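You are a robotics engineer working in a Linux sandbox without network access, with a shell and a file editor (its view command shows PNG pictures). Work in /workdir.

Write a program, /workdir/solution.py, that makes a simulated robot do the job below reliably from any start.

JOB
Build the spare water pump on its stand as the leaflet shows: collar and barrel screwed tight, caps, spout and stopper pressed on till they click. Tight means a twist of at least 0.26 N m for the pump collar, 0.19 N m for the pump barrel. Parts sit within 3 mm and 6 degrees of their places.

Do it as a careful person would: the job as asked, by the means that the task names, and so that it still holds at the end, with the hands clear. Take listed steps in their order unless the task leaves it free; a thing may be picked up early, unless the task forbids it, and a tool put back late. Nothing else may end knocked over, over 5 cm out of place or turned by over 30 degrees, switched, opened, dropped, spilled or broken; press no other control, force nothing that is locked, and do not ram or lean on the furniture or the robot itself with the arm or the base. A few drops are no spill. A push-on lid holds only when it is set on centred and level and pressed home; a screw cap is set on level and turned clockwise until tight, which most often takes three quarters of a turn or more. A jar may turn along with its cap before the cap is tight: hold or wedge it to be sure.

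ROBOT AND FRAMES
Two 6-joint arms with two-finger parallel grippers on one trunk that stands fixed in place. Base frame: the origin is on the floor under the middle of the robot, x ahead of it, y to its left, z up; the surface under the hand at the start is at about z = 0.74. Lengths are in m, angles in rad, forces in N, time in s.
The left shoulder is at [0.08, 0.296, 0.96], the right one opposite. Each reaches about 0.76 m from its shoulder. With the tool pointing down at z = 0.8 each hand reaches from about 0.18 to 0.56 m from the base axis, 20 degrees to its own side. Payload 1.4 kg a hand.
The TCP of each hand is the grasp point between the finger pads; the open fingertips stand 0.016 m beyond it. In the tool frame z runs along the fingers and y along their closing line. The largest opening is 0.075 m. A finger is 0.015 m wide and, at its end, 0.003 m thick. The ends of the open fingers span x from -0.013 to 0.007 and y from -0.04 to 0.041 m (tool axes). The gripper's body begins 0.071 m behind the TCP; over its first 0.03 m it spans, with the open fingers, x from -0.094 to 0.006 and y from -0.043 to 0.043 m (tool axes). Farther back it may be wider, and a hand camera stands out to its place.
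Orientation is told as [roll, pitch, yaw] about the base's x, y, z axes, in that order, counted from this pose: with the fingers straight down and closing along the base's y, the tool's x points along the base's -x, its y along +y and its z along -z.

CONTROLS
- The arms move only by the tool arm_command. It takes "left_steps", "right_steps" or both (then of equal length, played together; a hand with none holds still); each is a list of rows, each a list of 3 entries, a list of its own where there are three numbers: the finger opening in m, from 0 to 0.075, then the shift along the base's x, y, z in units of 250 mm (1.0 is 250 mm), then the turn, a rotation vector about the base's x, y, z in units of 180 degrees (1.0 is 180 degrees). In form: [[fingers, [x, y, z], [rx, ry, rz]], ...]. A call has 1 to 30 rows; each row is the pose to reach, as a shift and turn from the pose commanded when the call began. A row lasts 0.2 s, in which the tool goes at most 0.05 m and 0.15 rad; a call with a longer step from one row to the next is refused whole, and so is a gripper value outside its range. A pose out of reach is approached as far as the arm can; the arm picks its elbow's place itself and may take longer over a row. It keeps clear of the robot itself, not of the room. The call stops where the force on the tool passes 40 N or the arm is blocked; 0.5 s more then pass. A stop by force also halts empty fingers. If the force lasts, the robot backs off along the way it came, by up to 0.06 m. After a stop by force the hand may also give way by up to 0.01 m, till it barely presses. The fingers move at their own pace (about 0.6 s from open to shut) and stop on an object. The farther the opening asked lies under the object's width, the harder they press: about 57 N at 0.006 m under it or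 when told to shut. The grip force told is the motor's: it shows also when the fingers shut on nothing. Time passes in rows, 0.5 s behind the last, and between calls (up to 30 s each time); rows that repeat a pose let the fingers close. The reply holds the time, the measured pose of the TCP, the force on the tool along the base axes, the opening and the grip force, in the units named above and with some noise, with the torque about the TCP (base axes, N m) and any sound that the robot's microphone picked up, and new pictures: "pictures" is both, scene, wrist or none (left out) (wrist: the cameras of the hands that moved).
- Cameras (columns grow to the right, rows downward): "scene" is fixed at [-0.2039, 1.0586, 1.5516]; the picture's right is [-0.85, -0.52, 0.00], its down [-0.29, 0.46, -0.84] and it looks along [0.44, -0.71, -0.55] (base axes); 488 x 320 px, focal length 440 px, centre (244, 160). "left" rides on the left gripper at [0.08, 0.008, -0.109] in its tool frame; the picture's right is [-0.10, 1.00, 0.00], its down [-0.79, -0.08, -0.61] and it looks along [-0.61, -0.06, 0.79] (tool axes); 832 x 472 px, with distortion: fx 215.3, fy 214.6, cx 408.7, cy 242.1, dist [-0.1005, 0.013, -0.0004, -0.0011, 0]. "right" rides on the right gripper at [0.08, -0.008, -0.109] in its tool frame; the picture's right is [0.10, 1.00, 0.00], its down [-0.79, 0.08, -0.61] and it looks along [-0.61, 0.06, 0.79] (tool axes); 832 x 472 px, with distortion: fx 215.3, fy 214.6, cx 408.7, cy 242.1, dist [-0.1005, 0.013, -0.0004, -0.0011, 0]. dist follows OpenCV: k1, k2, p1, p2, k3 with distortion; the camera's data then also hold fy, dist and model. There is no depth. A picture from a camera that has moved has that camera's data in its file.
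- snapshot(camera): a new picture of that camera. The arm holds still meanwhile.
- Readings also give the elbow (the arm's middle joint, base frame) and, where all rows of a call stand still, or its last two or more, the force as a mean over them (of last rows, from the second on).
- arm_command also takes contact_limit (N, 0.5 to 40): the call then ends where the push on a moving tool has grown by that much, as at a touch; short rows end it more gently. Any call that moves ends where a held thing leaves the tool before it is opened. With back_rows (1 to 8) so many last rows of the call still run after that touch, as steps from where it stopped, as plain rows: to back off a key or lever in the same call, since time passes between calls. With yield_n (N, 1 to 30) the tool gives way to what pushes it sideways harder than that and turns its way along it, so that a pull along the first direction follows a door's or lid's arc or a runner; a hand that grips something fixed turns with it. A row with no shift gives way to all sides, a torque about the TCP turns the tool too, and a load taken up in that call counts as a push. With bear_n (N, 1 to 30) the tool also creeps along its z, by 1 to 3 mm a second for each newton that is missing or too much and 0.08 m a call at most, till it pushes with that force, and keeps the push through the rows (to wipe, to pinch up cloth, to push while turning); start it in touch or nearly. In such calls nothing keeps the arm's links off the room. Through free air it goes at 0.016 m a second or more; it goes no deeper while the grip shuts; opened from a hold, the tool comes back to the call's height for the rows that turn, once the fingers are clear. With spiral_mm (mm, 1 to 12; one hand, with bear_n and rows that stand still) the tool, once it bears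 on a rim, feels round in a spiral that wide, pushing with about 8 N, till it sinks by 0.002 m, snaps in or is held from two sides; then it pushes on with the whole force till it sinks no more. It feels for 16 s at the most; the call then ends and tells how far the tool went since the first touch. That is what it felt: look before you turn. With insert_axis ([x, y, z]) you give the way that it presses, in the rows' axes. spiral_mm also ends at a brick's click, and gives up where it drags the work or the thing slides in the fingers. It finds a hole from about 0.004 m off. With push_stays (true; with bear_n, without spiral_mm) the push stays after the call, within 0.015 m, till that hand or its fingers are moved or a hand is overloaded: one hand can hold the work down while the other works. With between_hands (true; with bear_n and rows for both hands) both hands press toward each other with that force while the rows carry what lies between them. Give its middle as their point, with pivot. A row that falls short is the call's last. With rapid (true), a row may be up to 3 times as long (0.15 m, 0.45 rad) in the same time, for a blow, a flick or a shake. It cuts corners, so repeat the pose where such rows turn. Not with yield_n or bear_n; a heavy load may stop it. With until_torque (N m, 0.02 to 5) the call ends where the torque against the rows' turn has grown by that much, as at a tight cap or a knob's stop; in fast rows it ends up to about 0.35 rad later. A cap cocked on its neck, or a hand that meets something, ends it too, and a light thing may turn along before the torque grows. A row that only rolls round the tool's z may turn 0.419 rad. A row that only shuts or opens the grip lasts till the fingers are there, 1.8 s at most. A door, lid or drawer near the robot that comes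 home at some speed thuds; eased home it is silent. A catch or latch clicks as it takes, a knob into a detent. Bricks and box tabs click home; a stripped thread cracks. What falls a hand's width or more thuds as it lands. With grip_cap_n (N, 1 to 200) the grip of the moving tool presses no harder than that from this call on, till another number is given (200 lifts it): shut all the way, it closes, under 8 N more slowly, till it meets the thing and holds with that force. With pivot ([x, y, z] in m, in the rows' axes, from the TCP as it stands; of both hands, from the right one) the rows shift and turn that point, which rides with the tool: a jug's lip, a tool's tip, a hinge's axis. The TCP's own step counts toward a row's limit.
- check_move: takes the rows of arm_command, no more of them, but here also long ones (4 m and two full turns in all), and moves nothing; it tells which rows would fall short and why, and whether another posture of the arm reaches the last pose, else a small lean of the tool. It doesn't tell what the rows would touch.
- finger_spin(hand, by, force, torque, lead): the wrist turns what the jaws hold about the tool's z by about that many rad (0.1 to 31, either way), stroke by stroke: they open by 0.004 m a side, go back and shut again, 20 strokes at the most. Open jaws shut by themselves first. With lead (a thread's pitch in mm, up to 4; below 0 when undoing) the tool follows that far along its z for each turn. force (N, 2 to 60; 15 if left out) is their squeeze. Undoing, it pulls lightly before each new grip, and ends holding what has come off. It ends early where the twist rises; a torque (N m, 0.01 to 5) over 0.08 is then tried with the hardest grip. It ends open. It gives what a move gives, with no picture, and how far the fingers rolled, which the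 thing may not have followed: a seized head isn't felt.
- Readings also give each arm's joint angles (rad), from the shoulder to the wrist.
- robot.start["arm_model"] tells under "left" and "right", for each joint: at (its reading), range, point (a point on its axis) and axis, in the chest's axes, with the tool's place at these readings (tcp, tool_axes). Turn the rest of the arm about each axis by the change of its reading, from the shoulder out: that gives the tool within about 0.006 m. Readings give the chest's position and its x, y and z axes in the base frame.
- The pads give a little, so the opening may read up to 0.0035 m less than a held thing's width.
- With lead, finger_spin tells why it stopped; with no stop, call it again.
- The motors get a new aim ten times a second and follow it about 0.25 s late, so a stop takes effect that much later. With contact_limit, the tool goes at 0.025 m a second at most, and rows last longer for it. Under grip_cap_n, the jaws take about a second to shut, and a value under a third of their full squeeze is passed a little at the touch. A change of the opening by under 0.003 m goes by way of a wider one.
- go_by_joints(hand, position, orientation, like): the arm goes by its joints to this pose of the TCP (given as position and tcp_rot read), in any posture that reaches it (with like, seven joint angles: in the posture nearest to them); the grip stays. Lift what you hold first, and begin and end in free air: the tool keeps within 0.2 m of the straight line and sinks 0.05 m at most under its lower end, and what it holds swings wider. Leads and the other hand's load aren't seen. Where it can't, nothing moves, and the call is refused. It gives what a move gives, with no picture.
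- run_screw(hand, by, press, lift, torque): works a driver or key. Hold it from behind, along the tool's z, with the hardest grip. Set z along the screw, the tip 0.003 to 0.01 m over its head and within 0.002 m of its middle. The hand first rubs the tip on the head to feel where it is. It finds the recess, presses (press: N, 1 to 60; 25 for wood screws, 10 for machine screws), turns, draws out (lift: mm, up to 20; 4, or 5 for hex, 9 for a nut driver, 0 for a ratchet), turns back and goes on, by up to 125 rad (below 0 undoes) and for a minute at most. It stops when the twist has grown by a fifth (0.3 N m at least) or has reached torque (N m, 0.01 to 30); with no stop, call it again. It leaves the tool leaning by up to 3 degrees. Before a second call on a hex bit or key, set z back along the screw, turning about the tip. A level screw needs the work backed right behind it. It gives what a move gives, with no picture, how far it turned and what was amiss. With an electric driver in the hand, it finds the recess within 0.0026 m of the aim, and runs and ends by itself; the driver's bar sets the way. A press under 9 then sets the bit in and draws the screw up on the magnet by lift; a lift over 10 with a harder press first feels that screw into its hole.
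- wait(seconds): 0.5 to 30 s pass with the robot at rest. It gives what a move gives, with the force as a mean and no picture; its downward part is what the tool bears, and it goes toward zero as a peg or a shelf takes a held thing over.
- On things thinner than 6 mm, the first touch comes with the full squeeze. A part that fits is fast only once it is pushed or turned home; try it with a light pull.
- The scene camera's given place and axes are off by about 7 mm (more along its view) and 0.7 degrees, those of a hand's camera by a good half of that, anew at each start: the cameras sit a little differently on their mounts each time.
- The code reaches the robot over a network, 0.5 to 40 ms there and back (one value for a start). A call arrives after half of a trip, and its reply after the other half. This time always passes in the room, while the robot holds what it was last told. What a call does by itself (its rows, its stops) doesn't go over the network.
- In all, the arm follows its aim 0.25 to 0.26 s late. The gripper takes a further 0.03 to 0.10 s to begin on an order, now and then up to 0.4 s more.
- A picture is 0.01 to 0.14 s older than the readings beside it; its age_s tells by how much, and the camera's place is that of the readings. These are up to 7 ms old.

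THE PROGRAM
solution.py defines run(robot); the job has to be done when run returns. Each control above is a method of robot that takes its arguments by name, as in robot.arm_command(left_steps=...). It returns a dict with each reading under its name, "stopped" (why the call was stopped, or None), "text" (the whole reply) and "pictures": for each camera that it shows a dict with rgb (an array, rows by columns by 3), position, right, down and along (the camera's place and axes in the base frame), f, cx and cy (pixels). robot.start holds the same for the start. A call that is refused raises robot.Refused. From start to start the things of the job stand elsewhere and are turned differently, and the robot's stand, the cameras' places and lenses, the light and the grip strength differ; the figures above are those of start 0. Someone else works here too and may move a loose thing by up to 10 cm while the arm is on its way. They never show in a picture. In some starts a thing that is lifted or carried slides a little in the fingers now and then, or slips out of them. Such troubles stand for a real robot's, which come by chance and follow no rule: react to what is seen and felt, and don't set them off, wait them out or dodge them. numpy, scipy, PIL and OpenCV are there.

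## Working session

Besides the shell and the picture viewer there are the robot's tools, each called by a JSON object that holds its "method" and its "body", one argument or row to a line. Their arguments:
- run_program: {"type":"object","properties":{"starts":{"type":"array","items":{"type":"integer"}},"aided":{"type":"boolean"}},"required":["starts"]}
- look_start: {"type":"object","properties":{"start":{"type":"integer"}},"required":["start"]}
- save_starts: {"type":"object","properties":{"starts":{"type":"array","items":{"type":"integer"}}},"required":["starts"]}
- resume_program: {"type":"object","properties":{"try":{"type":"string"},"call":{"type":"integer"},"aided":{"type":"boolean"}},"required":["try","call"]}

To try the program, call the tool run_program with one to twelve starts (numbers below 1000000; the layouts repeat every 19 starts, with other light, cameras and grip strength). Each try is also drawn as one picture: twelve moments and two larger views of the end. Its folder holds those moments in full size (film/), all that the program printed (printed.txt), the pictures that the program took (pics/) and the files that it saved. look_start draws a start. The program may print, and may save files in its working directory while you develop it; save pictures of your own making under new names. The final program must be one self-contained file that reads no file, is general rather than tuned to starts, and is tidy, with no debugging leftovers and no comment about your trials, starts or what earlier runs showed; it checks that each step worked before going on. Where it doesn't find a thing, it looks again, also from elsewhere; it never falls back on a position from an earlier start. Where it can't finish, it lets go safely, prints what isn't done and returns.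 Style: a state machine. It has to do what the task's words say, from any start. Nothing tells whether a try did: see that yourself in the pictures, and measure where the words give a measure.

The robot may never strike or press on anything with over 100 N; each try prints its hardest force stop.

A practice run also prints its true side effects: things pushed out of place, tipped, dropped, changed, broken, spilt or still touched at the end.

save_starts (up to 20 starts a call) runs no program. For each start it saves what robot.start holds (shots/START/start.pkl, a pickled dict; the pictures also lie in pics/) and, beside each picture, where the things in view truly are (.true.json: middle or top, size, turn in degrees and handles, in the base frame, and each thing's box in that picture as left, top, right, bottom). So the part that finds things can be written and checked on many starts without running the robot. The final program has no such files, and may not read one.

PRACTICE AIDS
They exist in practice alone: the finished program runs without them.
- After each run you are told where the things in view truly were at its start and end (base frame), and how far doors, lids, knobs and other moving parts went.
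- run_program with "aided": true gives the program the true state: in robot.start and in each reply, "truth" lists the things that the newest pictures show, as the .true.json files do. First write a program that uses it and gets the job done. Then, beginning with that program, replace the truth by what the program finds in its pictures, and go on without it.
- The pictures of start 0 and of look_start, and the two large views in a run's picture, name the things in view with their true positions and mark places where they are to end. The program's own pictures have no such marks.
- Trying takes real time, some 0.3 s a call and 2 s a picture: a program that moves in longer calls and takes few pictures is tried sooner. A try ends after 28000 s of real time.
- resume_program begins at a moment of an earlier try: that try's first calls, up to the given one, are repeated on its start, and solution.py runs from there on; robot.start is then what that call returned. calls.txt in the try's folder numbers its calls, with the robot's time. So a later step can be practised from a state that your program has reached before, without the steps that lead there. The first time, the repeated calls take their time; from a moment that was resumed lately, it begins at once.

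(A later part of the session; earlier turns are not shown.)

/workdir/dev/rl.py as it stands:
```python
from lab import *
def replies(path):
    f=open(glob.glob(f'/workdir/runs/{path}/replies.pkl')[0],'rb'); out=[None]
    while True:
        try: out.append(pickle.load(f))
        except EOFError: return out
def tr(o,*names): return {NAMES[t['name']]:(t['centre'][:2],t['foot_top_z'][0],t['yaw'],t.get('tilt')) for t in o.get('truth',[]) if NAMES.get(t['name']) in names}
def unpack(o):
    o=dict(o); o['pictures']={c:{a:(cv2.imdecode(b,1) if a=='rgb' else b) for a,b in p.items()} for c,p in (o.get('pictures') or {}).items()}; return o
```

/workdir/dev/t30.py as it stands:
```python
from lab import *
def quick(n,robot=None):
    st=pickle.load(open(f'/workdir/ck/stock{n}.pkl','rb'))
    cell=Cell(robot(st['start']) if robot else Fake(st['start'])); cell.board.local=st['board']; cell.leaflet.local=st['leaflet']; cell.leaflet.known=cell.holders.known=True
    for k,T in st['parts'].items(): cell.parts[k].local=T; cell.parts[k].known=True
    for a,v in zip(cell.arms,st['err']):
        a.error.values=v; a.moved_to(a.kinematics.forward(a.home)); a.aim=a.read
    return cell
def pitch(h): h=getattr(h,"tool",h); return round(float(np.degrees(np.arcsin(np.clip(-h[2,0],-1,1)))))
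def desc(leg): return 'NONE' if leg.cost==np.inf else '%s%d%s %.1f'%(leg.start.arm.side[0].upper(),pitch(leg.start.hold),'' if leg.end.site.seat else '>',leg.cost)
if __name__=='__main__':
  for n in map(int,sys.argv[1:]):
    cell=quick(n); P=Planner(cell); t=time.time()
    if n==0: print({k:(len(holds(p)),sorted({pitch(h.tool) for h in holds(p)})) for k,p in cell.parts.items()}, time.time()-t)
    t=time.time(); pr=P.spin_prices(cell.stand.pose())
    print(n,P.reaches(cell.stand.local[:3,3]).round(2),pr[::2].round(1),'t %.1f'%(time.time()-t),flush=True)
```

View /workdir/runs/039_start126/film.png

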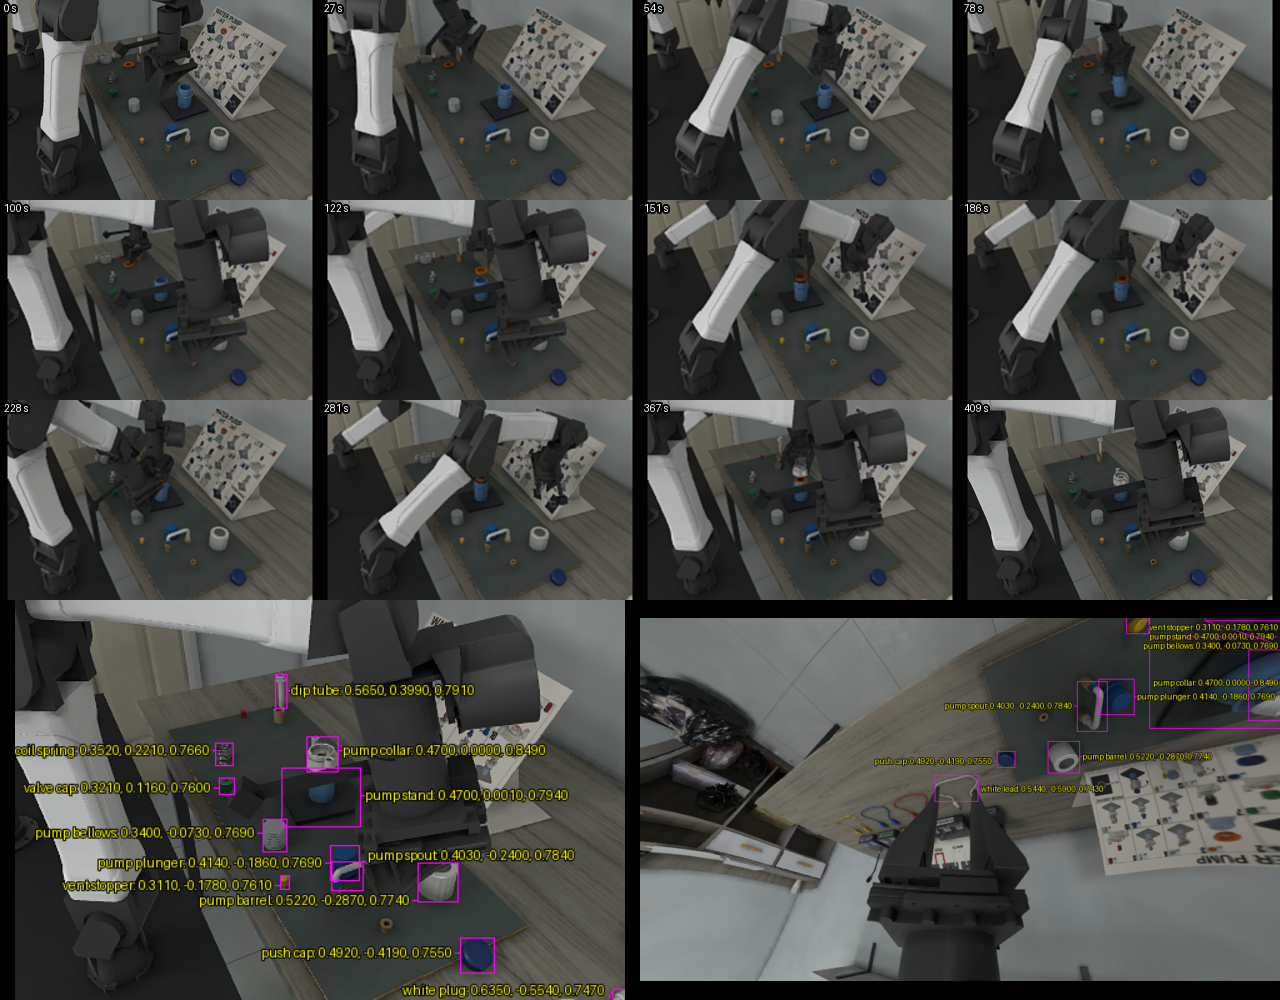

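View /workdir/runs/039_start128/film.png

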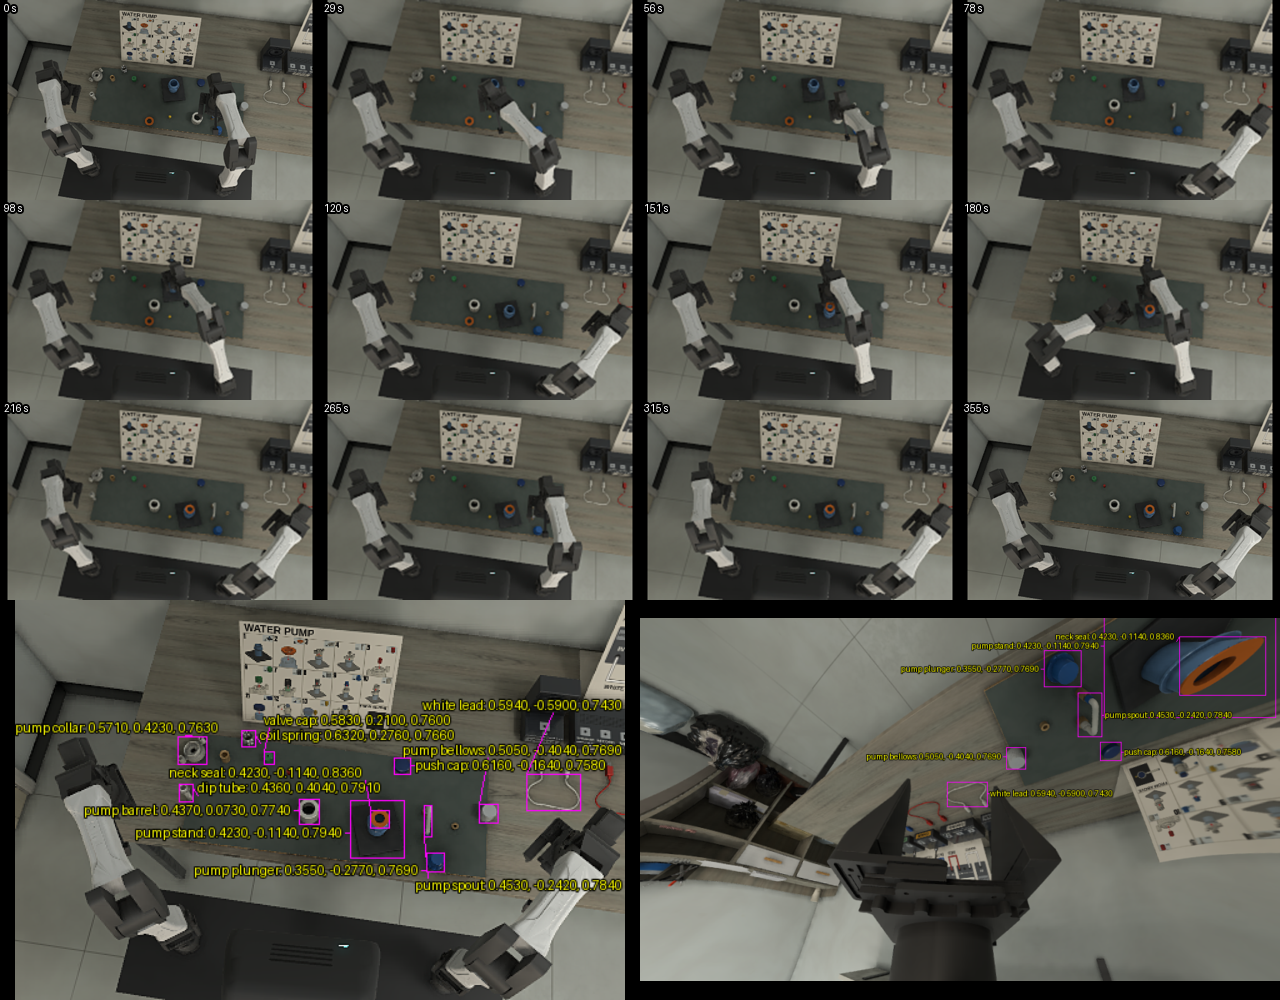

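```bash
cd /workdir; ls dev | tr '\n' ' '; cat dev/dry.py; cat dev/traced.sh; cat runs/039_start120/printed.txt | head -20; sed -n 130,175p runs/039_start120/calls.txt | tr '\n' ';'; ls runs/039_start120/pics | grep png | tr '\n' ' '
```

```text
__pycache__ basic.py build.sh cal1.pkl cal1.py cal2.pkl cal2.py cal3.py calib.pkl cam.py dev_solution.py dry.py dump.py e34.py e35.py e36.py e37.py e38.py e39.py e40.py e41.py e42.py ed.py fin.py fing.pkl fitter.py force1.py forced.sh half.py id1.py id2.py kin.py lab.py mk.py par.sh plot.py replay.py rl.py same.py shapefit.py shapes.py show92.py t1.py t10.py t11.py t12.py t13.py t14.py t15.py t16.py t17.py t18.py t19.py t2.py t20.py t21.py t22.py t23.py t24.py t25.py t3.py t30.py t31.py t32.py t33.py t34.py t35.py t36.py t37.py t38.py t39.py t4.py t40.py t41.py t42.py t43.py t44.py t45.py t46.py t47.py t48.py t49.py t5.py t50.py t51.py t52.py t53.py t54.py t55.py t56.py t57.py t58.py t59.py t6.py t60.py t61.py t62.py t63.py t64.py t65.py t66.py t67.py t68.py t69.py t7.py t70.py t71.py t72.py t73.py t74.py t75.py t76.py t77.py t78.py t79.py t8.py t80.py t81.py t82.py t83.py t84.py t85.py t86.py t87.py t88.py t89.py t9.py t90.py t91.py t92.py tp.sh trace_.py traced.sh truth.py views0.pkl from t30 import *
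class Sim:
    class Refused(Exception): pass
    def __init__(s,start): s.start=start; s.n=0; s.rows=0; s.pics=0; s.turned=Counter(); s.width={}
    def arm_command(s,**kw):
        side='left' if 'left_steps' in kw else 'right'; rows=kw[side+'_steps']; cell=s.job.cell; arm=cell.arms[side=='right']; s.n+=1; s.rows+=len(rows)
        assert 1<=len(rows)<=30
        prev=arm.aim; text=''; stopped=None
        for f,t,r in rows:
            T=pose(turn(np.array(r)*np.pi)@arm.aim[:3,:3],arm.aim[:3,3]+np.array(t)*0.25)
            assert np.linalg.norm((T-prev)[:3,3])<0.05 and np.linalg.norm(rotvec(T[:3,:3]@prev[:3,:3].T))<0.15
            if arm.kinematics.room(arm.kinematics.joints(T))<-0.03: text='out of reach'; print('   OOR',arm.kinematics.joints(T)); T=prev; break
            if 'until_torque' in kw:
                p=s.job.todo[0]
                if s.turned[p]>4*np.pi: stopped='torque'; T=prev; break
                s.turned[p]+=np.linalg.norm(rotvec(T[:3,:3]@prev[:3,:3].T))
            prev=T
        if arm.held:
            p=arm.held; st=STEPS[p.name]
            if p is not cell.stand:
                true=arm.error.correct(T)[0]@arm.tool.local@p.local; D=inverse(cell.seat(p))@true
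                if np.hypot(*D[:2,3])<0.005 and D[2,3]<st.early:
                    T=lifted(T,st.early-D[2,3]); text+='snap' if st.joint=='pressed' else ''
        R=T[:3,:3]@np.diag([-1.,1,-1]); rpy=[np.arctan2(R[2,1],R[2,2]),-np.arcsin(R[2,0]),np.arctan2(R[1,0],R[0,0])]
        gap=f if f>0 else s.width[side]-0.001
        return {**cell.readings,side+'_position':T[:3,3],side+'_tcp_rot':rpy,side+'_finger_gap':gap,'text':text,'stopped':stopped}
def dry(n):
    cell=quick(n,Sim); R=cell.robot
    for a in cell.arms:
        T=a.read; Q=T[:3,:3]@np.diag([-1.,1,-1]); cell.readings[a.side+'_position']=T[:3,3]; cell.readings[a.side+'_tcp_rot']=[np.arctan2(Q[2,1],Q[2,2]),-np.arcsin(Q[2,0]),np.arctan2(Q[1,0],Q[0,0])]
    cell.belief.spread*=0; cell.belief.spread+=np.eye(len(cell.belief.spread))*1e-12
    job=Job.__new__(Job); Cell_=Cell; globals_=Job.__init__.__globals__; globals_['Cell']=lambda r:cell; job.__init__(R); globals_['Cell']=Cell_; R.job=job
    def see(arm,focus=(),view=None): R.pics+=1; return {b:0.8 for b in focus}
    cell.see=see; cell.inspect=lambda a,f=(),l=0:see(a,f); cell.find_spin=cell.examine=lambda a,p:see(a,[p]); job.survey=job.plan; job.PATIENCE=9; log=[]
    co=job.close_on
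    def close_on(st): R.width[st.arm.side]=st.hold.width; co(st)
    job.close_on=close_on
    def wrapd(name,f):
        g=getattr(job,name)
        def h(*a,**k): f(*a,**k); return g(*a,**k)
        setattr(job,name,h)
    wrapd('take',lambda st:log.append('%s:%s%d/%d(%.1f)'%(st.site.part.name[:5]+('' if st.hold.width==STEPS[st.site.part.name].width else '*%d'%(1000*st.hold.width)),st.arm.side[0].upper(),pitch(st.hold),(st.opening-st.hold.width)*1000+.5,st.cost)))
    wrapd('set_down',lambda:log.append('v'))
    wrapd('fit',lambda:log.append('>%.1f'%job.leg.end.cost))
    wrapd('slide',lambda:log.append('SLIDE%.0f'%(1000*np.linalg.norm(job.leg.end.target()[:3,3]-cell.stand.place()))))
    lo=job.planner.lookouts
    def lookout(arm,p,av,e):
        return lo(arm,p,av)
    wa=job.watch
    def watch(arm,p,av,e): wa(arm,p,av,e); d=arm.camera.place()-p; log.append('o%d/%d'%(100*np.linalg.norm(d),abs(wrap(heading(d)-heading(e-p)))/DEG))
    job.watch=watch
    globals_['print']=lambda *a: None if 'in place' in str(a[0]) else log.append(' '.join(map(str,a)))
    t=time.time(); job.run(); del globals_['print']
    print(n,' '.join(log),'| strokes',[job.strokes[cell.parts[k]] for k in('collar','barrel')],'calls',R.n,'rows',R.rows,'pics',R.pics,'t %.0f'%(time.time()-t),flush=True)
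if __name__=='__main__':
    for n in map(int,sys.argv[1:]): dry(n)
#!/bin/bash
# self-contained program with the tracing tap appended
cd /workdir; { cat src/*.py; echo; echo "import sys,time,pickle"; grep '^NAMES=' dev/lab.py; tail -n +2 dev/trace_.py; echo "def run(robot): traced(robot)"; } > solution.py
python -c "import solution"; mkdir -p ver/$1; cp src/*.py ver/$1/
The seal is in place.
The collar was not at its place; found it again.
Setback: the collar has moved.
Setback: something is in the way of the left hand.
The collar is in place.
Setback: the fingers didn't close on the tube.
Setback: the tube wasn't found.
Setback: the tube wasn't found.
Setback: the tube wasn't found.
Setback: the tube wasn't found.
Setback: the tube wasn't found.
Not done: tube, pin, valve cap, spring, bellows, plunger, barrel, push cap, spout, stopper.
130 339.4 s arm_command;131 339.4 s snapshot;132 344.1 s arm_command;133 345.4 s arm_command;134 346.7 s arm_command;135 347.4 s arm_command;136 348.5 s arm_command;137 350.9 s arm_command;138 350.9 s snapshot;139 355.4 s arm_command;140 367.8 s arm_command;141 367.8 s snapshot;142 371.2 s arm_command;143 375.1 s arm_command;144 378.1 s arm_command;145 378.8 s arm_command;146 380.2 s arm_command;147 382.3 s arm_command;148 385.8 s arm_command;149 388.3 s arm_command;150 388.3 s snapshot;151 390.6 s arm_command;152 390.6 s snapshot;153 393.8 s arm_command;154 393.9 s snapshot;155 396.7 s arm_command;156 396.8 s snapshot;157 398.6 s arm_command;158 398.6 s snapshot;159 401.1 s arm_command;160 401.1 s snapshot;161 405.2 s arm_command;162 410.3 s arm_command;163 410.3 s snapshot;164 414.6 s arm_command;165 422.0 s arm_command;166 422.7 s arm_command;167 422.8 s snapshot;168 435.1 s arm_command;169 435.8 s arm_command;170 437.9 s arm_command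;171 437.9 s snapshot;172 439.7 s arm_command;173 439.8 s snapshot;174 443.7 s arm_command;175 443.7 s snapshot;000_left.png 000_right.png 000_scene.png 002_right.png 004_right.png 007_left.png 009_left.png 011_left.png 014_right.png 020_left.png 022_left.png 029_left.png 032_left.png 035_right.png 039_right.png 040_left.png 046_left.png 047_right.png 053_left.png 057_left.png 066_left.png 069_left.png 071_right.png 075_right.png 076_left.png 087_left.png 088_right.png 093_left.png 109_left.png 121_left.png 132_left.png 140_left.png 152_left.png 161_left.png 169_left.png 173_left.png 183_right.png 185_right.png 187_left.png 189_left.png 191_left.png 193_right.png 197_left.png 201_right.png 206_right.png 208_right.png 210_left.png 212_left.png 214_left.png 216_right.png 220_left.png 224_right.png 228_right.png 230_right.png 232_left.png 234_left.png 236_left.png 238_right.png 241_left.png 246_right.png 249_right.png 251_right.png 254_left.png 256_left.png 258_left.png 260_right.png 263_left.png 267_right.png 271_right.png 273_right.png 275_left.png 277_left.png 279_left.png 281_right.png 285_left.png 289_right.png 
```

```bash
cd /workdir; cat src/35_search.py; cat src/20_parts.py | sed -n 60,142p
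```

```text
# ---------------------------------------------------------------- finding things

def hues(view, board, blockers):
    """Redness, blueness and brightness of each pixel, against the colour of the board as this camera last saw it."""
    image = cv2.GaussianBlur(np.float32(view.image), (0, 0), 1.0)
    points = carry(board.pose(), grid(np.linspace(-0.36, 0.36, 48), np.linspace(-0.13, 0.13, 16)))
    colours = sample(image, view.pixels(points))[view.shows(points, blockers)]
    if len(colours) >= 20:
        greenness = np.log(colours + 4) @ [-0.7, 1, -0.3]
        typical = abs(greenness - np.sort(greenness)[int(0.8 * len(colours))]) < 0.05
        view.camera.board_colour = np.median(colours[typical], axis=0)
    if view.camera.board_colour is None:
        return None
    red, green, blue = np.moveaxis(np.log(image / (view.camera.board_colour + 1) + 0.15), 2, 0)
    return red - green, blue - green, (red + green + blue) / 3 - np.log(1.15)


def best_place(votes, points, template, spins):
    """The pose at which a template, a function of its own x and y, gathers most votes on a map."""
    offsets = grid(*[np.arange(-44, 45) * np.linalg.norm(points[1, 0] - points[0, 0])] * 2)
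    scores = np.array([cv2.filter2D(np.float32(votes), -1, np.float32(template(*(offsets @ turn(spin * UP)).T[:2]).T),
                                    borderType=cv2.BORDER_CONSTANT) for spin in spins])
    k, i, j = np.unravel_index(scores.argmax(), scores.shape)
    return pose(turn(spins[k] * UP), points[i, j])


def board_guess(views, blockers):
    """Where the pictures show a green area of the board's size."""
    points, votes = grid(np.arange(0.1, 0.8, 0.01), np.arange(-0.7, 0.9, 0.01), BOARD_TOP), 0
    for view in views:
        red, green, _ = np.log(sample(cv2.blur(view.image, (5, 5)), view.pixels(points)) + 4).transpose(2, 0, 1)
        seen = view.shows(points, blockers)
        votes = votes + seen * (2 * ramp(green - red, *np.percentile((green - red)[seen], [40, 90])) - 1)
    return best_place(votes, points, lambda x, y: (abs(x) < BOARD_SIZE[0]) & (abs(y) < BOARD_SIZE[1]),
                      np.arange(-120, -59, 3) * DEG)


def fit_board(view, board, blockers):
    """Fit the board to the area that has its colour, which shadows along its edges don't have."""
    colours = hues(view, board, blockers)
    if colours is None:
        return
    red, blue, light = colours
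    area = np.uint8((red < 0.05) & (red > -0.15) & (abs(blue) < 0.12) & (light < 0.42))
    sketch = copy.copy(view)    # the same view without distortion, where the area's convex hull is drawn
    sketch.lens, sketch.focal, sketch.centre = np.zeros(5), np.array([200.0, 200.0]), np.array([420.0, 280.0])
    rays = grid(np.arange(-420, 420) / 200, np.arange(-280, 280) / 200, 1).transpose(1, 0, 2)
    area = cv2.dilate(cv2.erode(area, np.ones((7, 7))), np.ones((9, 9)))
    area = cv2.remap(area, np.float32(view.local_pixels(rays)), None, cv2.INTER_NEAREST)
    if area.mean() < 0.02:
        return
    border = max(cv2.findContours(area, cv2.RETR_EXTERNAL, cv2.CHAIN_APPROX_NONE)[0], key=cv2.contourArea)
    drawing = cv2.fillPoly(np.full_like(area, 200), [cv2.convexHull(border)], 0)
    sketch.image = np.dstack([cv2.GaussianBlur(drawing, (0, 0), 1)] * 3)
    sketch.covers = view.covers
    sketch.fit([board], blockers, (60, 45, 30, 20, 14, 10, 7, 5, 4, 3))


class Sighting:
    """A view that is kept for searching, with images of how like each part's colour its pixels are."""

    BENCH = 0.005 * grid(np.arange(-111, 111), np.arange(-38, 61))

    def __init__(self, view, board, own, colours):
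        self.view, self.board = copy.copy(view), board
        self.view.camera, self.own = view.camera.frozen(board), [body.frozen(board) for body in own]
        red, blue, light = colours
        bench = carry(board.pose(), self.BENCH)
        self.seen = self.view.shows(bench[1::3, 1::3], own).repeat(3, 0).repeat(3, 1)
        beside = (abs(self.BENCH[..., :2]) - BOARD_SIZE).max(2)
        table = view.pixels(bench)[self.seen & (beside > 0.015) & (beside < 0.06) & (self.BENCH[..., 1] > -0.15)]
        table_blue, table_light = (np.median(sample(image, table[None])) if len(table) else usual
                                   for image, usual in ((blue, -0.05), (light, 0.45)))
        grey = np.min([ramp(red, 0.02, 0.06), ramp(red, 0.26, 0.2), ramp(blue - table_blue, 0.018, 0.045),
                       ramp(blue, 0.2, 0.12), ramp(light, -0.25, 0)], axis=0)
        likeness = {"grey": grey, "leaflet": ramp(light - table_light, 0.1, 0.4)}
        for name, (a, b) in HUES.items():
            along, across = (red * a + blue * b) / np.hypot(a, b), abs(red * b - blue * a) / np.hypot(a, b)
            likeness[name] = ramp(along / np.hypot(a, b), 0.3, 0.65) * ramp(across - 0.2 * along, 0.13, 0.03)
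        plate = np.min([ramp(red + blue, 0.05, 0.12), ramp(red, 0.2, 0.15), ramp(blue, 0.01, 0.04),
                        ramp(light, 0.25, 0.1)], axis=0)
        likeness["stand"] = np.maximum(likeness["stand"], 0.5 * plate)
        self.images = {name: np.uint8(255 * image) for name, image in likeness.items()}

    def likeness(self, body):
        return self.images.get(body.name, self.images["grey"])

    def map(self, body, height):
        """How like the body the bench looks, on a level at that height over the board."""
        return self.seen * sample(self.likeness(body),
                                  self.view.pixels(carry(self.board.pose(), self.BENCH + height * UP))) / 255


def leaflet_guess(leaflet, sightings):
    """Where a bright sheet of the leaflet's width rises from the table, in the board's frame."""
    votes = sum(s.map(leaflet, -4 * MM) for s in sightings) / (sum(s.seen for s in sightings) + 0.5)
    points = Sighting.BENCH[::2, ::2] + (TABLE - BOARD_TOP) * UP
    foot = best_place((votes * (Sighting.BENCH[..., 1] > BOARD_SIZE[1]))[::2, ::2], points,
                      lambda x, y: (abs(y) < 0.035) * (abs(x) < 0.26) * np.where((abs(x) < 0.21) & (y > -MM), 1, -1),
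                      np.arange(-21, 22, 3) * DEG)
    return foot @ shift(y=91 * MM)


Find = namedtuple("Find", "score place part")


def merit(option):
    return option.score


class Finder:
    """Looks for parts in kept views: first by their colour, then by their outline in each resting pose."""

    WORKPLACE = (Sighting.BENCH[..., :2] < NEIGHBOUR).any(2)

    def __init__(self, cell, sightings):
        self.cell, self.sightings = cell, sightings

    def spots(self, part, height):
        """Places on the bench where something has about the part's colour and size."""
        size = np.clip(np.ptp(part.core[:, 0]) / 0.01, 1.2, 5)
        votes = np.zeros(self.WORKPLACE.shape)
        for sighting in self.sightings:
            like = np.float32(sighting.map(part, height))
            blob = cv2.GaussianBlur(like, (0, 0), 0.6 * size) - cv2.GaussianBlur(like, (0, 0), 2 * size)
            votes = votes + np.sqrt(np.maximum(cv2.dilate(blob, np.ones((3, 3))), 0))
        votes = cv2.GaussianBlur(votes / (sum(s.seen for s in self.sightings) + 0.5), (0, 0), 1)
        peaks = (votes == cv2.dilate(votes, np.ones((7, 7)))) & (votes > 0.1) & self.WORKPLACE
        return Sighting.BENCH[peaks][np.argsort(-votes[peaks])]

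    def poses(self, part, spot, rest):
        """Ways in which the part may rest so at a spot: flat on a surface, or leaning over an edge."""
        if rest is part.rests[0] and part.name == "spout":
            return [SPOUT_HOLDER]
        floors = self.cell.floor(spot + (part.radius + 10 * MM) * RING, part)
        supports = [shift(z=height) for height in np.unique(floors)]
        if np.ptp(floors) and rest is part.rests[0] and part.radius > 0.012 and part.name != "stand":
            across = np.cross(UP, unit((floors.mean() - floors) @ RING))
            supports += [pose(turn(lean * across), (floors.min() + lean * part.radius) * UP)
                         for lean in np.ptp(floors) / part.radius * np.array([0.6, 0.85])]
        return [pose(t=spot) @ support @ pose(turn(k * 105 * DEG * UP)) @ rest
                for k in range(1 if abs(rest[2, 2]) > 0.99 else 24) for support in supports]

    def stands(self, part, place):
        """Whether a part could stand upright so, neither sunk into an edge nor afloat."""
        def gaps(radius):
            ring = carry(place, radius * RING)
            return ring[:, 2] - self.cell.floor(ring, part)

        if part.name in ("spout", "stand"):
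            return True
        if tilt(place) < DEG:
            return gaps(part.radius - 3 * MM).min() > -MM and gaps(3 * MM).min() < MM
        high_side = carry(place, RING)[:, 2].argmax()
        return gaps(5 * MM).max() > 2 * MM and gaps(part.radius + 2 * MM)[high_side] < 9 * MM

    def judge(self, part, solids, place, sightings, summed=False):
        """How well the views show the solids near a pose, and the pose shifted to where they do best.

        The score is a mean over the outline; if summed, every edge that fits better than by chance adds to it."""
        ghost, board = copy.copy(part), self.cell.board.pose()
        ghost.parent, ghost.local, ghost.solids = None, board @ place, solids
        middle, total, weight = carry(place, part.middle), np.zeros(SHIFTS.shape[:2]), 0.15
        for sighting, blockers in sightings:
            view = sighting.view
            outline = view.outline(ghost, blockers)
            share = len(outline) / max(outline.total, 1)
            if share > 0.4 and len(outline) > 7:
                shifts = view.pixels(carry(board, middle + SHIFTS)) - view.pixels(carry(board, middle))
                reach = int(min(np.abs(shifts).max(), 30)) + 2
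                score = cv2.dilate(view.matches(outline, reach, sighting.likeness(part)), np.ones((3, 3)))
                score = sample(np.maximum(score, 0.85 * cv2.dilate(score, np.ones((7, 7)))), shifts + reach)
                total += len(outline) * (score - 0.2) if summed else share * score
                weight += 0 if summed else share
        total = cv2.GaussianBlur(total, (0, 0), 0.6)
        return total.max() / weight, pose(t=SHIFTS[np.unravel_index(total.argmax(), total.shape)]) @ place

    def witnesses(self, part, middle):
        """The sightings that show a place best, each with the bodies that hide some of what is around it."""
        point, found = carry(self.cell.board.pose(), middle), []
        around = point + part.size * np.vstack([np.eye(3), -np.eye(3), np.zeros(3)]) * 0.8
        others = [body for body in self.cell.things() if body is not part]
        for sighting in self.sightings:
            view = sighting.view
            if view.covers(point):
                blockers = [body for body in sighting.own + others if view.hidden(around, [body]).any()]
                sight = point - view.camera.place()
                area = (sight @ view.camera.pose()[:3, 2]) / (sight @ sight) ** 1.5
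                found.append((view.shows(around, blockers).mean() ** 2 * area, sighting, blockers))
        return [entry[1:] for entry in sorted(found, key=lambda entry: -entry[0])[:4] if entry[0] > 0]

    def best(self, part, rest, spot):
        """The best match of the part's core at a spot. Standing firm on the board is preferred if it fits as well."""
        def rated(place, witnesses):
            score, place = self.judge(part, part.solids[:None if part.name == "spout" else 1], place, witnesses)
            if rest is not part.rests[0]:
                score -= 0.07
            elif not self.stands(part, place):
                score -= 0.15
            score -= 0.05 * sum(np.hypot(*(place[:3, 3] - miss)[:2]) < 0.025 for miss in part.misses)
            return Find(score - 0.04 * (abs(place[:2, 3]) > BOARD_SIZE + 0.02).any(), place, part)

        witnesses, tried = self.witnesses(part, spot + carry(rest, part.middle)[2] * UP), []
        for place in self.poses(part, spot, rest):
            tried.append(rated(place, witnesses[:1]))
            if len(tried) == 7 and max(tried, key=merit).score < 0.18:
                break
        leaders = sorted(tried, key=merit)[-4:]
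        return max((rated(find.place, witnesses) if find.score > 0.15 else find for find in leaders), key=merit)

    @staticmethod
    def fall(part, middle):
        """The way that a part has toppled: as it lay before, away from where it stood, or else off the board."""
        if abs(part.local[2, 2]) < 0.5:
            return part.local[:2, 2]
        moved = (middle - part.local[:3, 3])[:2]
        if 0.015 < np.linalg.norm(moved) < 0.15:
            return moved
        return middle[:2] - np.clip(middle[:2], -0.8 * BOARD_SIZE, 0.8 * BOARD_SIZE)

    def spun(self, part, place):
        """The pose turned to where the whole part fits best: about its own axis, or if it lies, end for end."""
        middle = carry(place, part.middle)
        witnesses = self.witnesses(part, middle)[:2]
        if abs(place[2, 2]) < 0.5:
            halves = [180 * (place[:2, 2] @ self.fall(part, middle) < 0)] if part.name in PLAIN else [0, 180]
            spins = [about(middle, (half + k) * DEG * UP) @ place for half in halves for k in (-10, -5, 0, 5, 10)]
            return max((self.judge(part, part.solids, T, witnesses, True) for T in spins), key=lambda pair: pair[0])[1]
        spins = [place @ pose(turn(k * 6 * DEG * UP)) for k in range({"stand": 30, "collar": 60}.get(part.name, 1))]
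        return max(spins, key=lambda T: self.judge(part, part.solids, T, witnesses)[0])

    def vacant(self, spot, room):
        """Whether neither the leaflet nor a known part stands at a spot."""
        x, y, _ = carry(inverse(self.cell.leaflet.local), spot)
        return (abs(x) > 0.225 or y < -0.105) and all(
            np.hypot(*(spot - carry(part.local, part.middle))[:2]) > room + np.ptp(part.core, axis=0).min() / 2
            for part in self.cell.loose())

    def finds(self, part, rests, near):
        """Matches at the likeliest spots that no known part takes up, if asked only around `near`."""
        for rest in rests:
            if rest is part.rests[0] and part.name == "spout":
                spots = [carry(SPOUT_HOLDER, part.middle) * [1, 1, 0]]
            else:
                spots = [spot for spot in self.spots(part, carry(rest, part.middle)[2] - 3 * MM)
                         if self.vacant(spot, 0) and (near is None or np.hypot(*(spot - near)[:2]) < 0.15)]
            for spot in spots[:5 if part.name in HUES else 24 // len(rests) + 4]:
                yield self.best(part, rest, spot)

    def search(self, parts, near=None):
        """Enter the parts that are found in the belief: first those that clearly stand upright, then the rest."""
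        for least, count in ((0.66, 1), (0.33, None)):
            finds = [find for part in parts if not part.known for find in self.finds(part, part.rests[:count], near)]
            for score, place, part in sorted(finds, key=merit, reverse=True):
                if score > least and not part.known and self.vacant(carry(place, part.middle), 2 * MM):
                    place = self.spun(part, place)
                    firm = min(abs(place[2, 2] - rest[2, 2]) for rest in part.rests) < 1e-4 and part.name != "spout"
                    part.put(self.cell.board, place, doubt(4, 0.3, 0.1, 5) if firm else doubt(4, 1.5, 3, 5))
                    part.known = True

PLATFORM = [box((-80, 157), (-440, 440), (810, 858))]    # the robot's own deck
BOARD_SIZE, PLATE = np.array([409.5, 159.0]) * MM, np.array([69.6, 59.3, 11]) * MM
BOARD = [box((-409.5, 409.5), (-159, 159), (-0.4, 0), spacing=2)]
LEAFLET = [Block([(x, y, z) for x in (-210.5, 210.5) for y, z in ((-96.3, 4), (54.8, 265.4), (96.3, 4))], spacing=2.5)]

# In the board's frame: the sleeves fixed to it, and the corner beyond which the bench holds other equipment.
HOLDERS = [Lathe(cup(radius, height), shift(x * MM, y * MM))
           for x, y, radius, height in ((-330.5, 90.1, 13, 30), (320.6, -29.3, 9, 11.5),
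                                        (240.3, 0.2, 10.6, 16.4), (240.3, -70, 8, 30))]
SPOUT_HOLDER = shift(240.3 * MM, 0.2 * MM, 3 * MM)
NEIGHBOUR = (0.48, 0.2)

# Redness and blueness against the board; the other parts are white or grey.
HUES = {"stand": (-0.17, 0.28), "seal": (0.67, -0.7), "pin": (1.11, -0.08), "plunger": (-0.49, 0.51),
        "valve cap": (-0.53, -0.34), "push cap": (-0.17, 0.45), "stopper": (0.28, -0.97)}

# The solids of each part, standing upright on its foot, and its tint.
SHAPES = {
    "stand": ([Lathe([(19, 11), (24, 11), (24, 63.1), (30.2, 63.1), (30.2, 66.1), (24.1, 66.1), (24.1, 89), (23, 90),
                      (19, 90)]),
               box((-69.6, 69.6), (-59.3, 59.3), (0, 11), tint=DARK, spacing=1.5)], (-0.5, 0.1, 0.7)),
    "seal": ([Lathe([(12.7, 0), (18, 0), (18, 8.8), (23.7, 8.8), (23.7, 10.8), (12.7, 10.8)])], (0.8, 0.0, -0.7)),
    "collar": ([Lathe([(25, 0), (28.5, 0), (28.5, 19.5), (27.7, 20.3), (23.8, 20.3), (23.8, 28.9), (23.2, 29.5),
                       (20.9, 29.5), (20.9, 19.4), (8.1, 19.4), (8.1, 16.4), (25, 16.4)]),
                Lathe(cup(8.5, 20, 5.4, 2, 0.5), SPOUT_SOCKET), Lathe(cup(6.9, 20, 3.8, 2, 0.5), VENT_SOCKET)], LIGHT),
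    "tube": ([Lathe([(0, 0), (7.6, 0), (7.6, 70), (13.6, 70), (13.6, 73.5), (10.6, 73.5), (10.6, 83.5), (7.3, 83.5),
                     (7.3, 74), (0, 74)])], LIGHT),
    "pin": ([Lathe(cup(6.5, 18))], (0.9, -0.5, -0.4)),
    "valve cap": ([Lathe([(11, 0), (13.4, 0), (13.4, 21.9), (12.4, 22.9), (2.2, 22.9), (2.2, 19), (11, 19)])],
                  (-0.7, 0.9, -0.2)),
    "spring": ([Lathe(cup(16, 34, 14.4, chamfer=0.4))], LIGHT),
    "bellows": ([Lathe([(18, 0), (20.1, 0), (20.1, 37.9), (18.3, 39.7), (0, 39.7), (0, 37), (18, 37)])], LIGHT),
    "plunger": ([Lathe([(20.5, 0), (23.5, 0), (23.5, 8.8), (16.8, 8.8), (16.8, 39.2), (16.2, 39.8), (0, 39.8),
                        (0, 6.5), (20.5, 6.5)])], BLUE),
    "barrel": ([Lathe([(25, 0), (27.6, 0), (27.6, 48.5), (26.1, 50), (17.4, 50), (17.4, 46.5), (25, 46.5)])], LIGHT),
    "push cap": ([Lathe([(17.2, 0), (21.5, 0), (21.5, 13), (18, 16.6), (0, 16.6), (0, 10), (17.2, 10)])],
                 (-0.6, -0.4, 1.0)),
    "spout": (spout_solids(), LIGHT),
    "stopper": ([Lathe([(0, 0), (3.3, 0), (3.3, 8.7), (6.8, 8.7), (6.8, 22.2), (5, 24), (0, 24)])], (0.5, 0.4, -0.9)),
}
RAGGED = {"spring": (0.8, 0.1), "bellows": (0.15, 0.04)}    # coils and folds have no sharp outline


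class Step(namedtuple("Step", "name joint host seat mouth grip width early slack")):
    """One step of the leaflet. Heights are those of the part's foot over the stand's foot.

    The part goes onto its `host`, touches the pump first at `mouth` and ends at `seat`. The pads take it
    `grip` over its foot, where it is `width` wide, and let it go `early` over its seat. Within `slack` of
    that height it is past every ledge that could hold it up."""


STEPS = {name: Step(name, joint, host, *np.array(sizes) * MM) for name, joint, host, *sizes in (
    ("stand", "stood", None, 0, 0, 81, 48.2, 0, 0),
    ("seal", "laid", "stand", 82, 90, 12, 47.4, 4, 2.5),
    ("collar", "screwed", "stand", 77, 93, 12, 57, 6, 5),
    ("tube", "laid", "collar", 27, 96.4, 82, 21.2, 0, 7),
    ("pin", "laid", "tube", 101, 110.5, 15, 13, 3, 4),
    ("valve cap", "pressed", "tube", 101, 119, 17, 26.8, 0, 6),
    ("spring", "laid", "valve cap", 97, 124, 29, 32.6, 0, 8),
    ("bellows", "laid", "collar", 97, 131.3, 31, 40.2, 0, 6),
    ("plunger", "laid", "bellows", 130, 136.7, 31, 33.6, 0, 4),
    ("barrel", "screwed", "collar", 97, 170, 38, 55.2, 6, 2.4),
    ("push cap", "pressed", "plunger", 160, 170, 9, 43, 0, 6),
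    ("spout", "pressed", "collar", 98, 110.6, 41, 10.2, 0, 7),
    ("stopper", "pressed", "collar", 102, 110, 19, 13.6, 0, 5))}
SOCKETS = {"spout": SPOUT_SOCKET, "stopper": VENT_SOCKET}
LEDGED = ("tube", "stopper")    # these have a ledge close under the fingertips
PLAIN = ("pin", "spring", "bellows")    # the outline of these is the same end for end
LEAD = 3 * MM    # how far the screwed parts go down in one turn
PAD = 11 * MM    # how far beyond the TCP the pads take a part


class Grip(namedtuple("Grip", "point width ledged angles price")):
    """A place to take a part by, and the directions in degrees in which the hand may point there."""


# The spout's bend; the collar's upper ring, and the wall of that ring together with either socket.
OTHER_GRIPS = {name: [Grip(np.array(point) * MM, width * MM, *rest) for point, width, *rest in grips]
               for name, grips in (("spout", [((0, -6, 57.5), 10.2, False, range(0, 360, 15), 0.5)]),
                                   ("collar", [((0, 0, 28.4), 47.6, True, (-140, -40, 40, 140), 5),
                                               ((0, -32.7, 27.6), 30.6, True, (0, 180), 5),
                                               ((0, 31, 27.6), 27.3, True, (0, 180), 5)]))}
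```

```bash
cd /workdir; for n in 161_left 169_left 173_left 183_right; do cat runs/039_start120/pics/$n.json | tr -d '\n ' | cut -c1-700; echo; done; cat dev/trace_.py; cat dev/replay.py | head -40; sed -n 1,40p dev/t30.py
```

```text
{"position":[0.3735,0.0114,0.9841],"right":[-0.7975,0.6032,0.0009],"down":[0.4719,0.623,0.6239],"along":[0.3758,0.498,-0.7816],"f":215.3,"cx":408.7,"cy":242.1,"fy":214.6,"dist":[-0.1005,0.013,-0.0004,-0.0011,0],"model":"radial","age_s":0.074}

{"position":[0.3747,0.0155,0.9828],"right":[-0.7868,0.617,-0.0072],"down":[0.477,0.6156,0.6273],"along":[0.3915,0.4901,-0.7788],"f":215.3,"cx":408.7,"cy":242.1,"fy":214.6,"dist":[-0.1005,0.013,-0.0004,-0.0011,0],"model":"radial","age_s":0.072}

{"position":[0.1791,0.3479,1.0043],"right":[0.0585,0.9983,-0.0004],"down":[0.9769,-0.0571,0.206],"along":[0.2056,-0.0124,-0.9786],"f":215.3,"cx":408.7,"cy":242.1,"fy":214.6,"dist":[-0.1005,0.013,-0.0004,-0.0011,0],"model":"radial","age_s":0.074}

{"position":[0.2378,-0.257,1.0844],"right":[-0.1184,0.9929,0.0165],"down":[0.806,0.0864,0.5857],"along":[0.5801,0.0826,-0.8104],"f":215.3,"cx":408.7,"cy":242.1,"fy":214.6,"dist":[-0.1005,0.013,-0.0004,-0.0011,0],"model":"radial","age_s":0.079}

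from lab import *
import traceback,resource
G=Job.__init__.__globals__
def pitch(h): h=getattr(h,"tool",h); return round(float(np.degrees(np.arcsin(np.clip(-h[2,0],-1,1)))))
def mm(v): return '('+','.join('%.1f'%(x*1000) for x in v)+')'
def pack(o): return {k:(v if k!='pictures' else {c:{a:(cv2.imencode('.png',b)[1] if a=='rgb' else b) for a,b in p.items()} for c,p in (v or {}).items()}) for k,v in o.items()}
class Tap2:
    def __init__(s,robot): s.r=robot; s.start=robot.start; s.Refused=robot.Refused; s.n=0; s.f=open('tap.txt','w'); s.truth={}; s.log=[]; s.pic=0; s.k=open('replies.pkl','wb'); pickle.dump(pack(robot.start),open('start.pkl','wb'))
    def __getattr__(s,name):
        def f(**kw):
            o=getattr(s.r,name)(**kw); s.n+=1
            for t in o.get('truth',[]) or []: s.truth[NAMES.get(t['name'],t['name'])]=t
            pickle.dump((name,kw,{k:(v if k!='pictures' else {c:{a:(cv2.imencode('.png',b)[1] if a=='rgb' else b) for a,b in p.items()} for c,p in (v or {}).items()}) for k,v in o.items()}),s.k); s.k.flush()
            k=' '.join('%s=%s'%(a[:5],len(b) if a.endswith('steps') else b) for a,b in kw.items())
            side='right' if 'right_steps' in kw or kw.get('hand')=='right' else 'left'
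            keep=[l for l in o['text'].split('\n') if l and not l.startswith(('left_','right_','chest','time_s')) and 'joints allow' not in l and 'taken' not in l]
            s.f.write('%d %s %s | %s\n'%(s.n,k,' '.join(str(o.get(side+x)).replace(' ','') for x in('_position','_contact_force','_wrist_torque','_finger_gap')) if side+'_position' in o else '',' / '.join(keep)[:300])); s.f.flush()
            return o
        return f
    def mark(s,*a): s.f.write('## '+' '.join(map(str,a))+'\n'); s.f.flush()
def traced(robot,quiet=True):
    tap=Tap2(robot); job=Job(tap); cell=job.cell; brief=[]
    def wrapd(obj,name,f,after=None):
        g=getattr(obj,name)
        def h(*a,**k):
            if f: f(*a,**k)
            r=g(*a,**k)
            if after: after(r,*a,**k)
            return r
        setattr(obj,name,h)
    for st in 'survey search unblock arrange slide pick set_down fit screw check recover give_up finish'.split():
        wrapd(job,st,lambda st=st,**k: tap.mark('STATE',st,job.todo[0].name if job.todo else ''))
    def took(st): s='%s:%s%d'%(st.site.part.name[:5]+('' if st.hold.width==STEPS[st.site.part.name].width else '*%d'%(1000*st.hold.width)),st.arm.side[0].upper(),pitch(st.hold)); brief.append(s); tap.mark('take',s,'open %.0f cost %.1f'%(1000*(st.opening-st.hold.width),st.cost))
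    wrapd(job,'take',took)
    def rel(p):
        if p.name=='stand' or not cell.stand.known: return ''
        D=inverse(cell.seat(p))@p.pose(); s=''
        if np.hypot(*D[:2,3])<0.03: s=' seat%s t%.1f'%(mm(cell.seat(p)[:3,:3]@D[:3,3]),tilt(D)/DEG)
        if p.parent in [a.tool for a in cell.arms]: s+=' inhand%s p%.1f'%(mm(carry(p.local,STEPS[p.name].grip*UP)),np.degrees(np.arcsin(-p.local[0,2])))
        return s
    def seen(r,arm,focus=(),view=None):
        tap.mark('see',arm.side[0],' '.join('%s %.2f'%(b.name[:5],x) for b,x in r.items()),rel(focus[-1]) if focus else '')
    wrapd(cell,'see',None,seen)
    for a in cell.arms:
        for nm in('glide','rock'): wrapd(a,nm,None,lambda r,*x,a=a,nm=nm,**k: tap.mark(nm,rel(a.held)) if a.held else None)
        wrapd(a,'settle',None,lambda r,g,*x,a=a,**k: tap.mark('settle',mm((a.pose()-g)[:3,3]),'lag',mm(a.lag[:3])))
    wrapd(job,'line_up',lambda *a: brief.append('u'))
    for a in cell.arms: wrapd(a,'rock',lambda *x: brief.append('r'))
    wrapd(job,'screw',lambda: brief.append('s')); wrapd(job,'slide',lambda: brief.append('SLIDE')); wrapd(job,'search',lambda: brief.append('SEARCH'))
    def pr(*a):
        s=' '.join(map(str,a)); tap.mark('PRINT',s)
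        if sys.exc_info()[0] not in (None,Setback): brief.append(traceback.format_exc()[-500:])
        if 'in place' not in s: brief.append('<%d %s>'%(tap.n,s[:110]))
    G['print']=pr
    try: job.run()
    except Exception: brief.append(traceback.format_exc()[-600:])
    del G['print']
    out=''
    for b in brief: out+=b if len(b)==1 else ' '+b+(' ' if b[0]!='<' else '')
    print(out.replace('  ',' '),'calls',tap.n,'cpu %.0f mem %d'%(time.process_time(),resource.getrusage(0).ru_maxrss/1000))
import os,sys,glob,pickle,time
from lab import *
import lab
from rl import replies,unpack
class Stop(BaseException): pass
class Player:
    class Refused(Exception): pass
    def __init__(s,run,stop):
        s.R=replies(run); s.n=0; s.stop=stop; s.start=s.R[0] or None
        f=glob.glob(f'/workdir/runs/{run}/start.pkl')
        s.start=unpack(pickle.load(open(f[0],'rb'))) if f else load_start(int(run.split('start')[1]))
    def __getattr__(s,name):
        def f(**kw):
            s.n+=1
            if s.n>s.stop or s.n>=len(s.R): raise Stop
            assert s.R[s.n][0]==name,(s.n,name,s.R[s.n][0])
            return unpack(s.R[s.n][2])
        return f
def version(v):
    G={'__name__':'v'}
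    for f in sorted(glob.glob(f'/workdir/ver/{v}/*.py' if v else '/workdir/src/*.py')): exec(compile(open(f).read(),f,'exec'),G)
    return G
def rep(run,stop,hook=None,v='run'):
    G=version(run[:3] if v=='run' else v); P=Player(run,stop); job=G['Job'](P); job.G=G
    if hook: hook(job,P)
    try: job.run()
    except Stop: pass
    return job,P
def truth(P,n,*names):
    for k in range(n,0,-1):
        t=[(NAMES[t['name']],t['centre'],t['foot_top_z'][0],t['yaw'],t.get('tilt')) for t in P.R[k][2].get('truth',[]) if NAMES.get(t['name']) in names]
        if t: return k,t
from lab import *
def quick(n,robot=None):
    st=pickle.load(open(f'/workdir/ck/stock{n}.pkl','rb'))
    cell=Cell(robot(st['start']) if robot else Fake(st['start'])); cell.board.local=st['board']; cell.leaflet.local=st['leaflet']; cell.leaflet.known=cell.holders.known=True
    for k,T in st['parts'].items(): cell.parts[k].local=T; cell.parts[k].known=True
    for a,v in zip(cell.arms,st['err']):
        a.error.values=v; a.moved_to(a.kinematics.forward(a.home)); a.aim=a.read
    return cell
def pitch(h): h=getattr(h,"tool",h); return round(float(np.degrees(np.arcsin(np.clip(-h[2,0],-1,1)))))
def desc(leg): return 'NONE' if leg.cost==np.inf else '%s%d%s %.1f'%(leg.start.arm.side[0].upper(),pitch(leg.start.hold),'' if leg.end.site.seat else '>',leg.cost)
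if __name__=='__main__':
  for n in map(int,sys.argv[1:]):
    cell=quick(n); P=Planner(cell); t=time.time()
    if n==0: print({k:(len(holds(p)),sorted({pitch(h.tool) for h in holds(p)})) for k,p in cell.parts.items()}, time.time()-t)
    t=time.time(); pr=P.spin_prices(cell.stand.pose())
    print(n,P.reaches(cell.stand.local[:3,3]).round(2),pr[::2].round(1),'t %.1f'%(time.time()-t),flush=True)
```

View /workdir/runs/039_start120/pics/173_left.png

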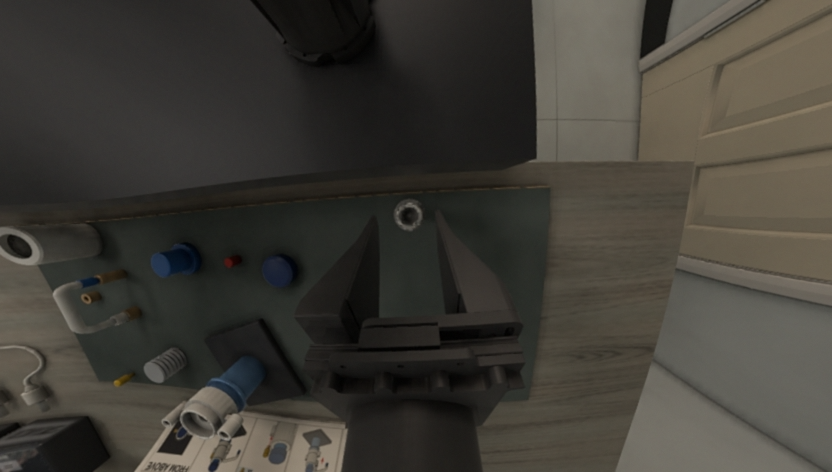

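```bash
cd /workdir; python - <<'E'
import cv2,json,numpy as np
r='runs/039_start120/pics/'
ims=[]
for n in ['173_left','187_left','189_left','191_left','197_left','210_left']:
    im=cv2.imread(r+n+'.png'); j=json.load(open(r+n+'.json'))
    R=np.array([j['right'],j['down'],j['along']]); p=R@(np.array([0.199,0.345,0.78])-j['position']); x,y=p[0]/p[2],p[1]/p[2]; r2=x*x+y*y; k=1-0.1005*r2+0.013*r2*r2
    u,v=int(j['cx']+j['f']*x*k),int(j['cy']+j['fy']*y*k)
    im=cv2.copyMakeBorder(im,200,200,200,200,cv2.BORDER_CONSTANT)
    u=np.clip(u,-100,930);v=np.clip(v,-100,570)
    c=cv2.resize(im[v+200-70:v+200+70,u+200-70:u+200+70],None,fx=3,fy=3,interpolation=cv2.INTER_CUBIC); c=np.uint8(np.clip(c*1.5,0,255)); cv2.putText(c,n,(5,20),0,0.7,(0,255,255),2); ims.append(c)
cv2.imwrite('v/a.png',np.vstack([np.hstack(ims[:3]),np.hstack(ims[3:])]))
E
```

```text
(no output)
```

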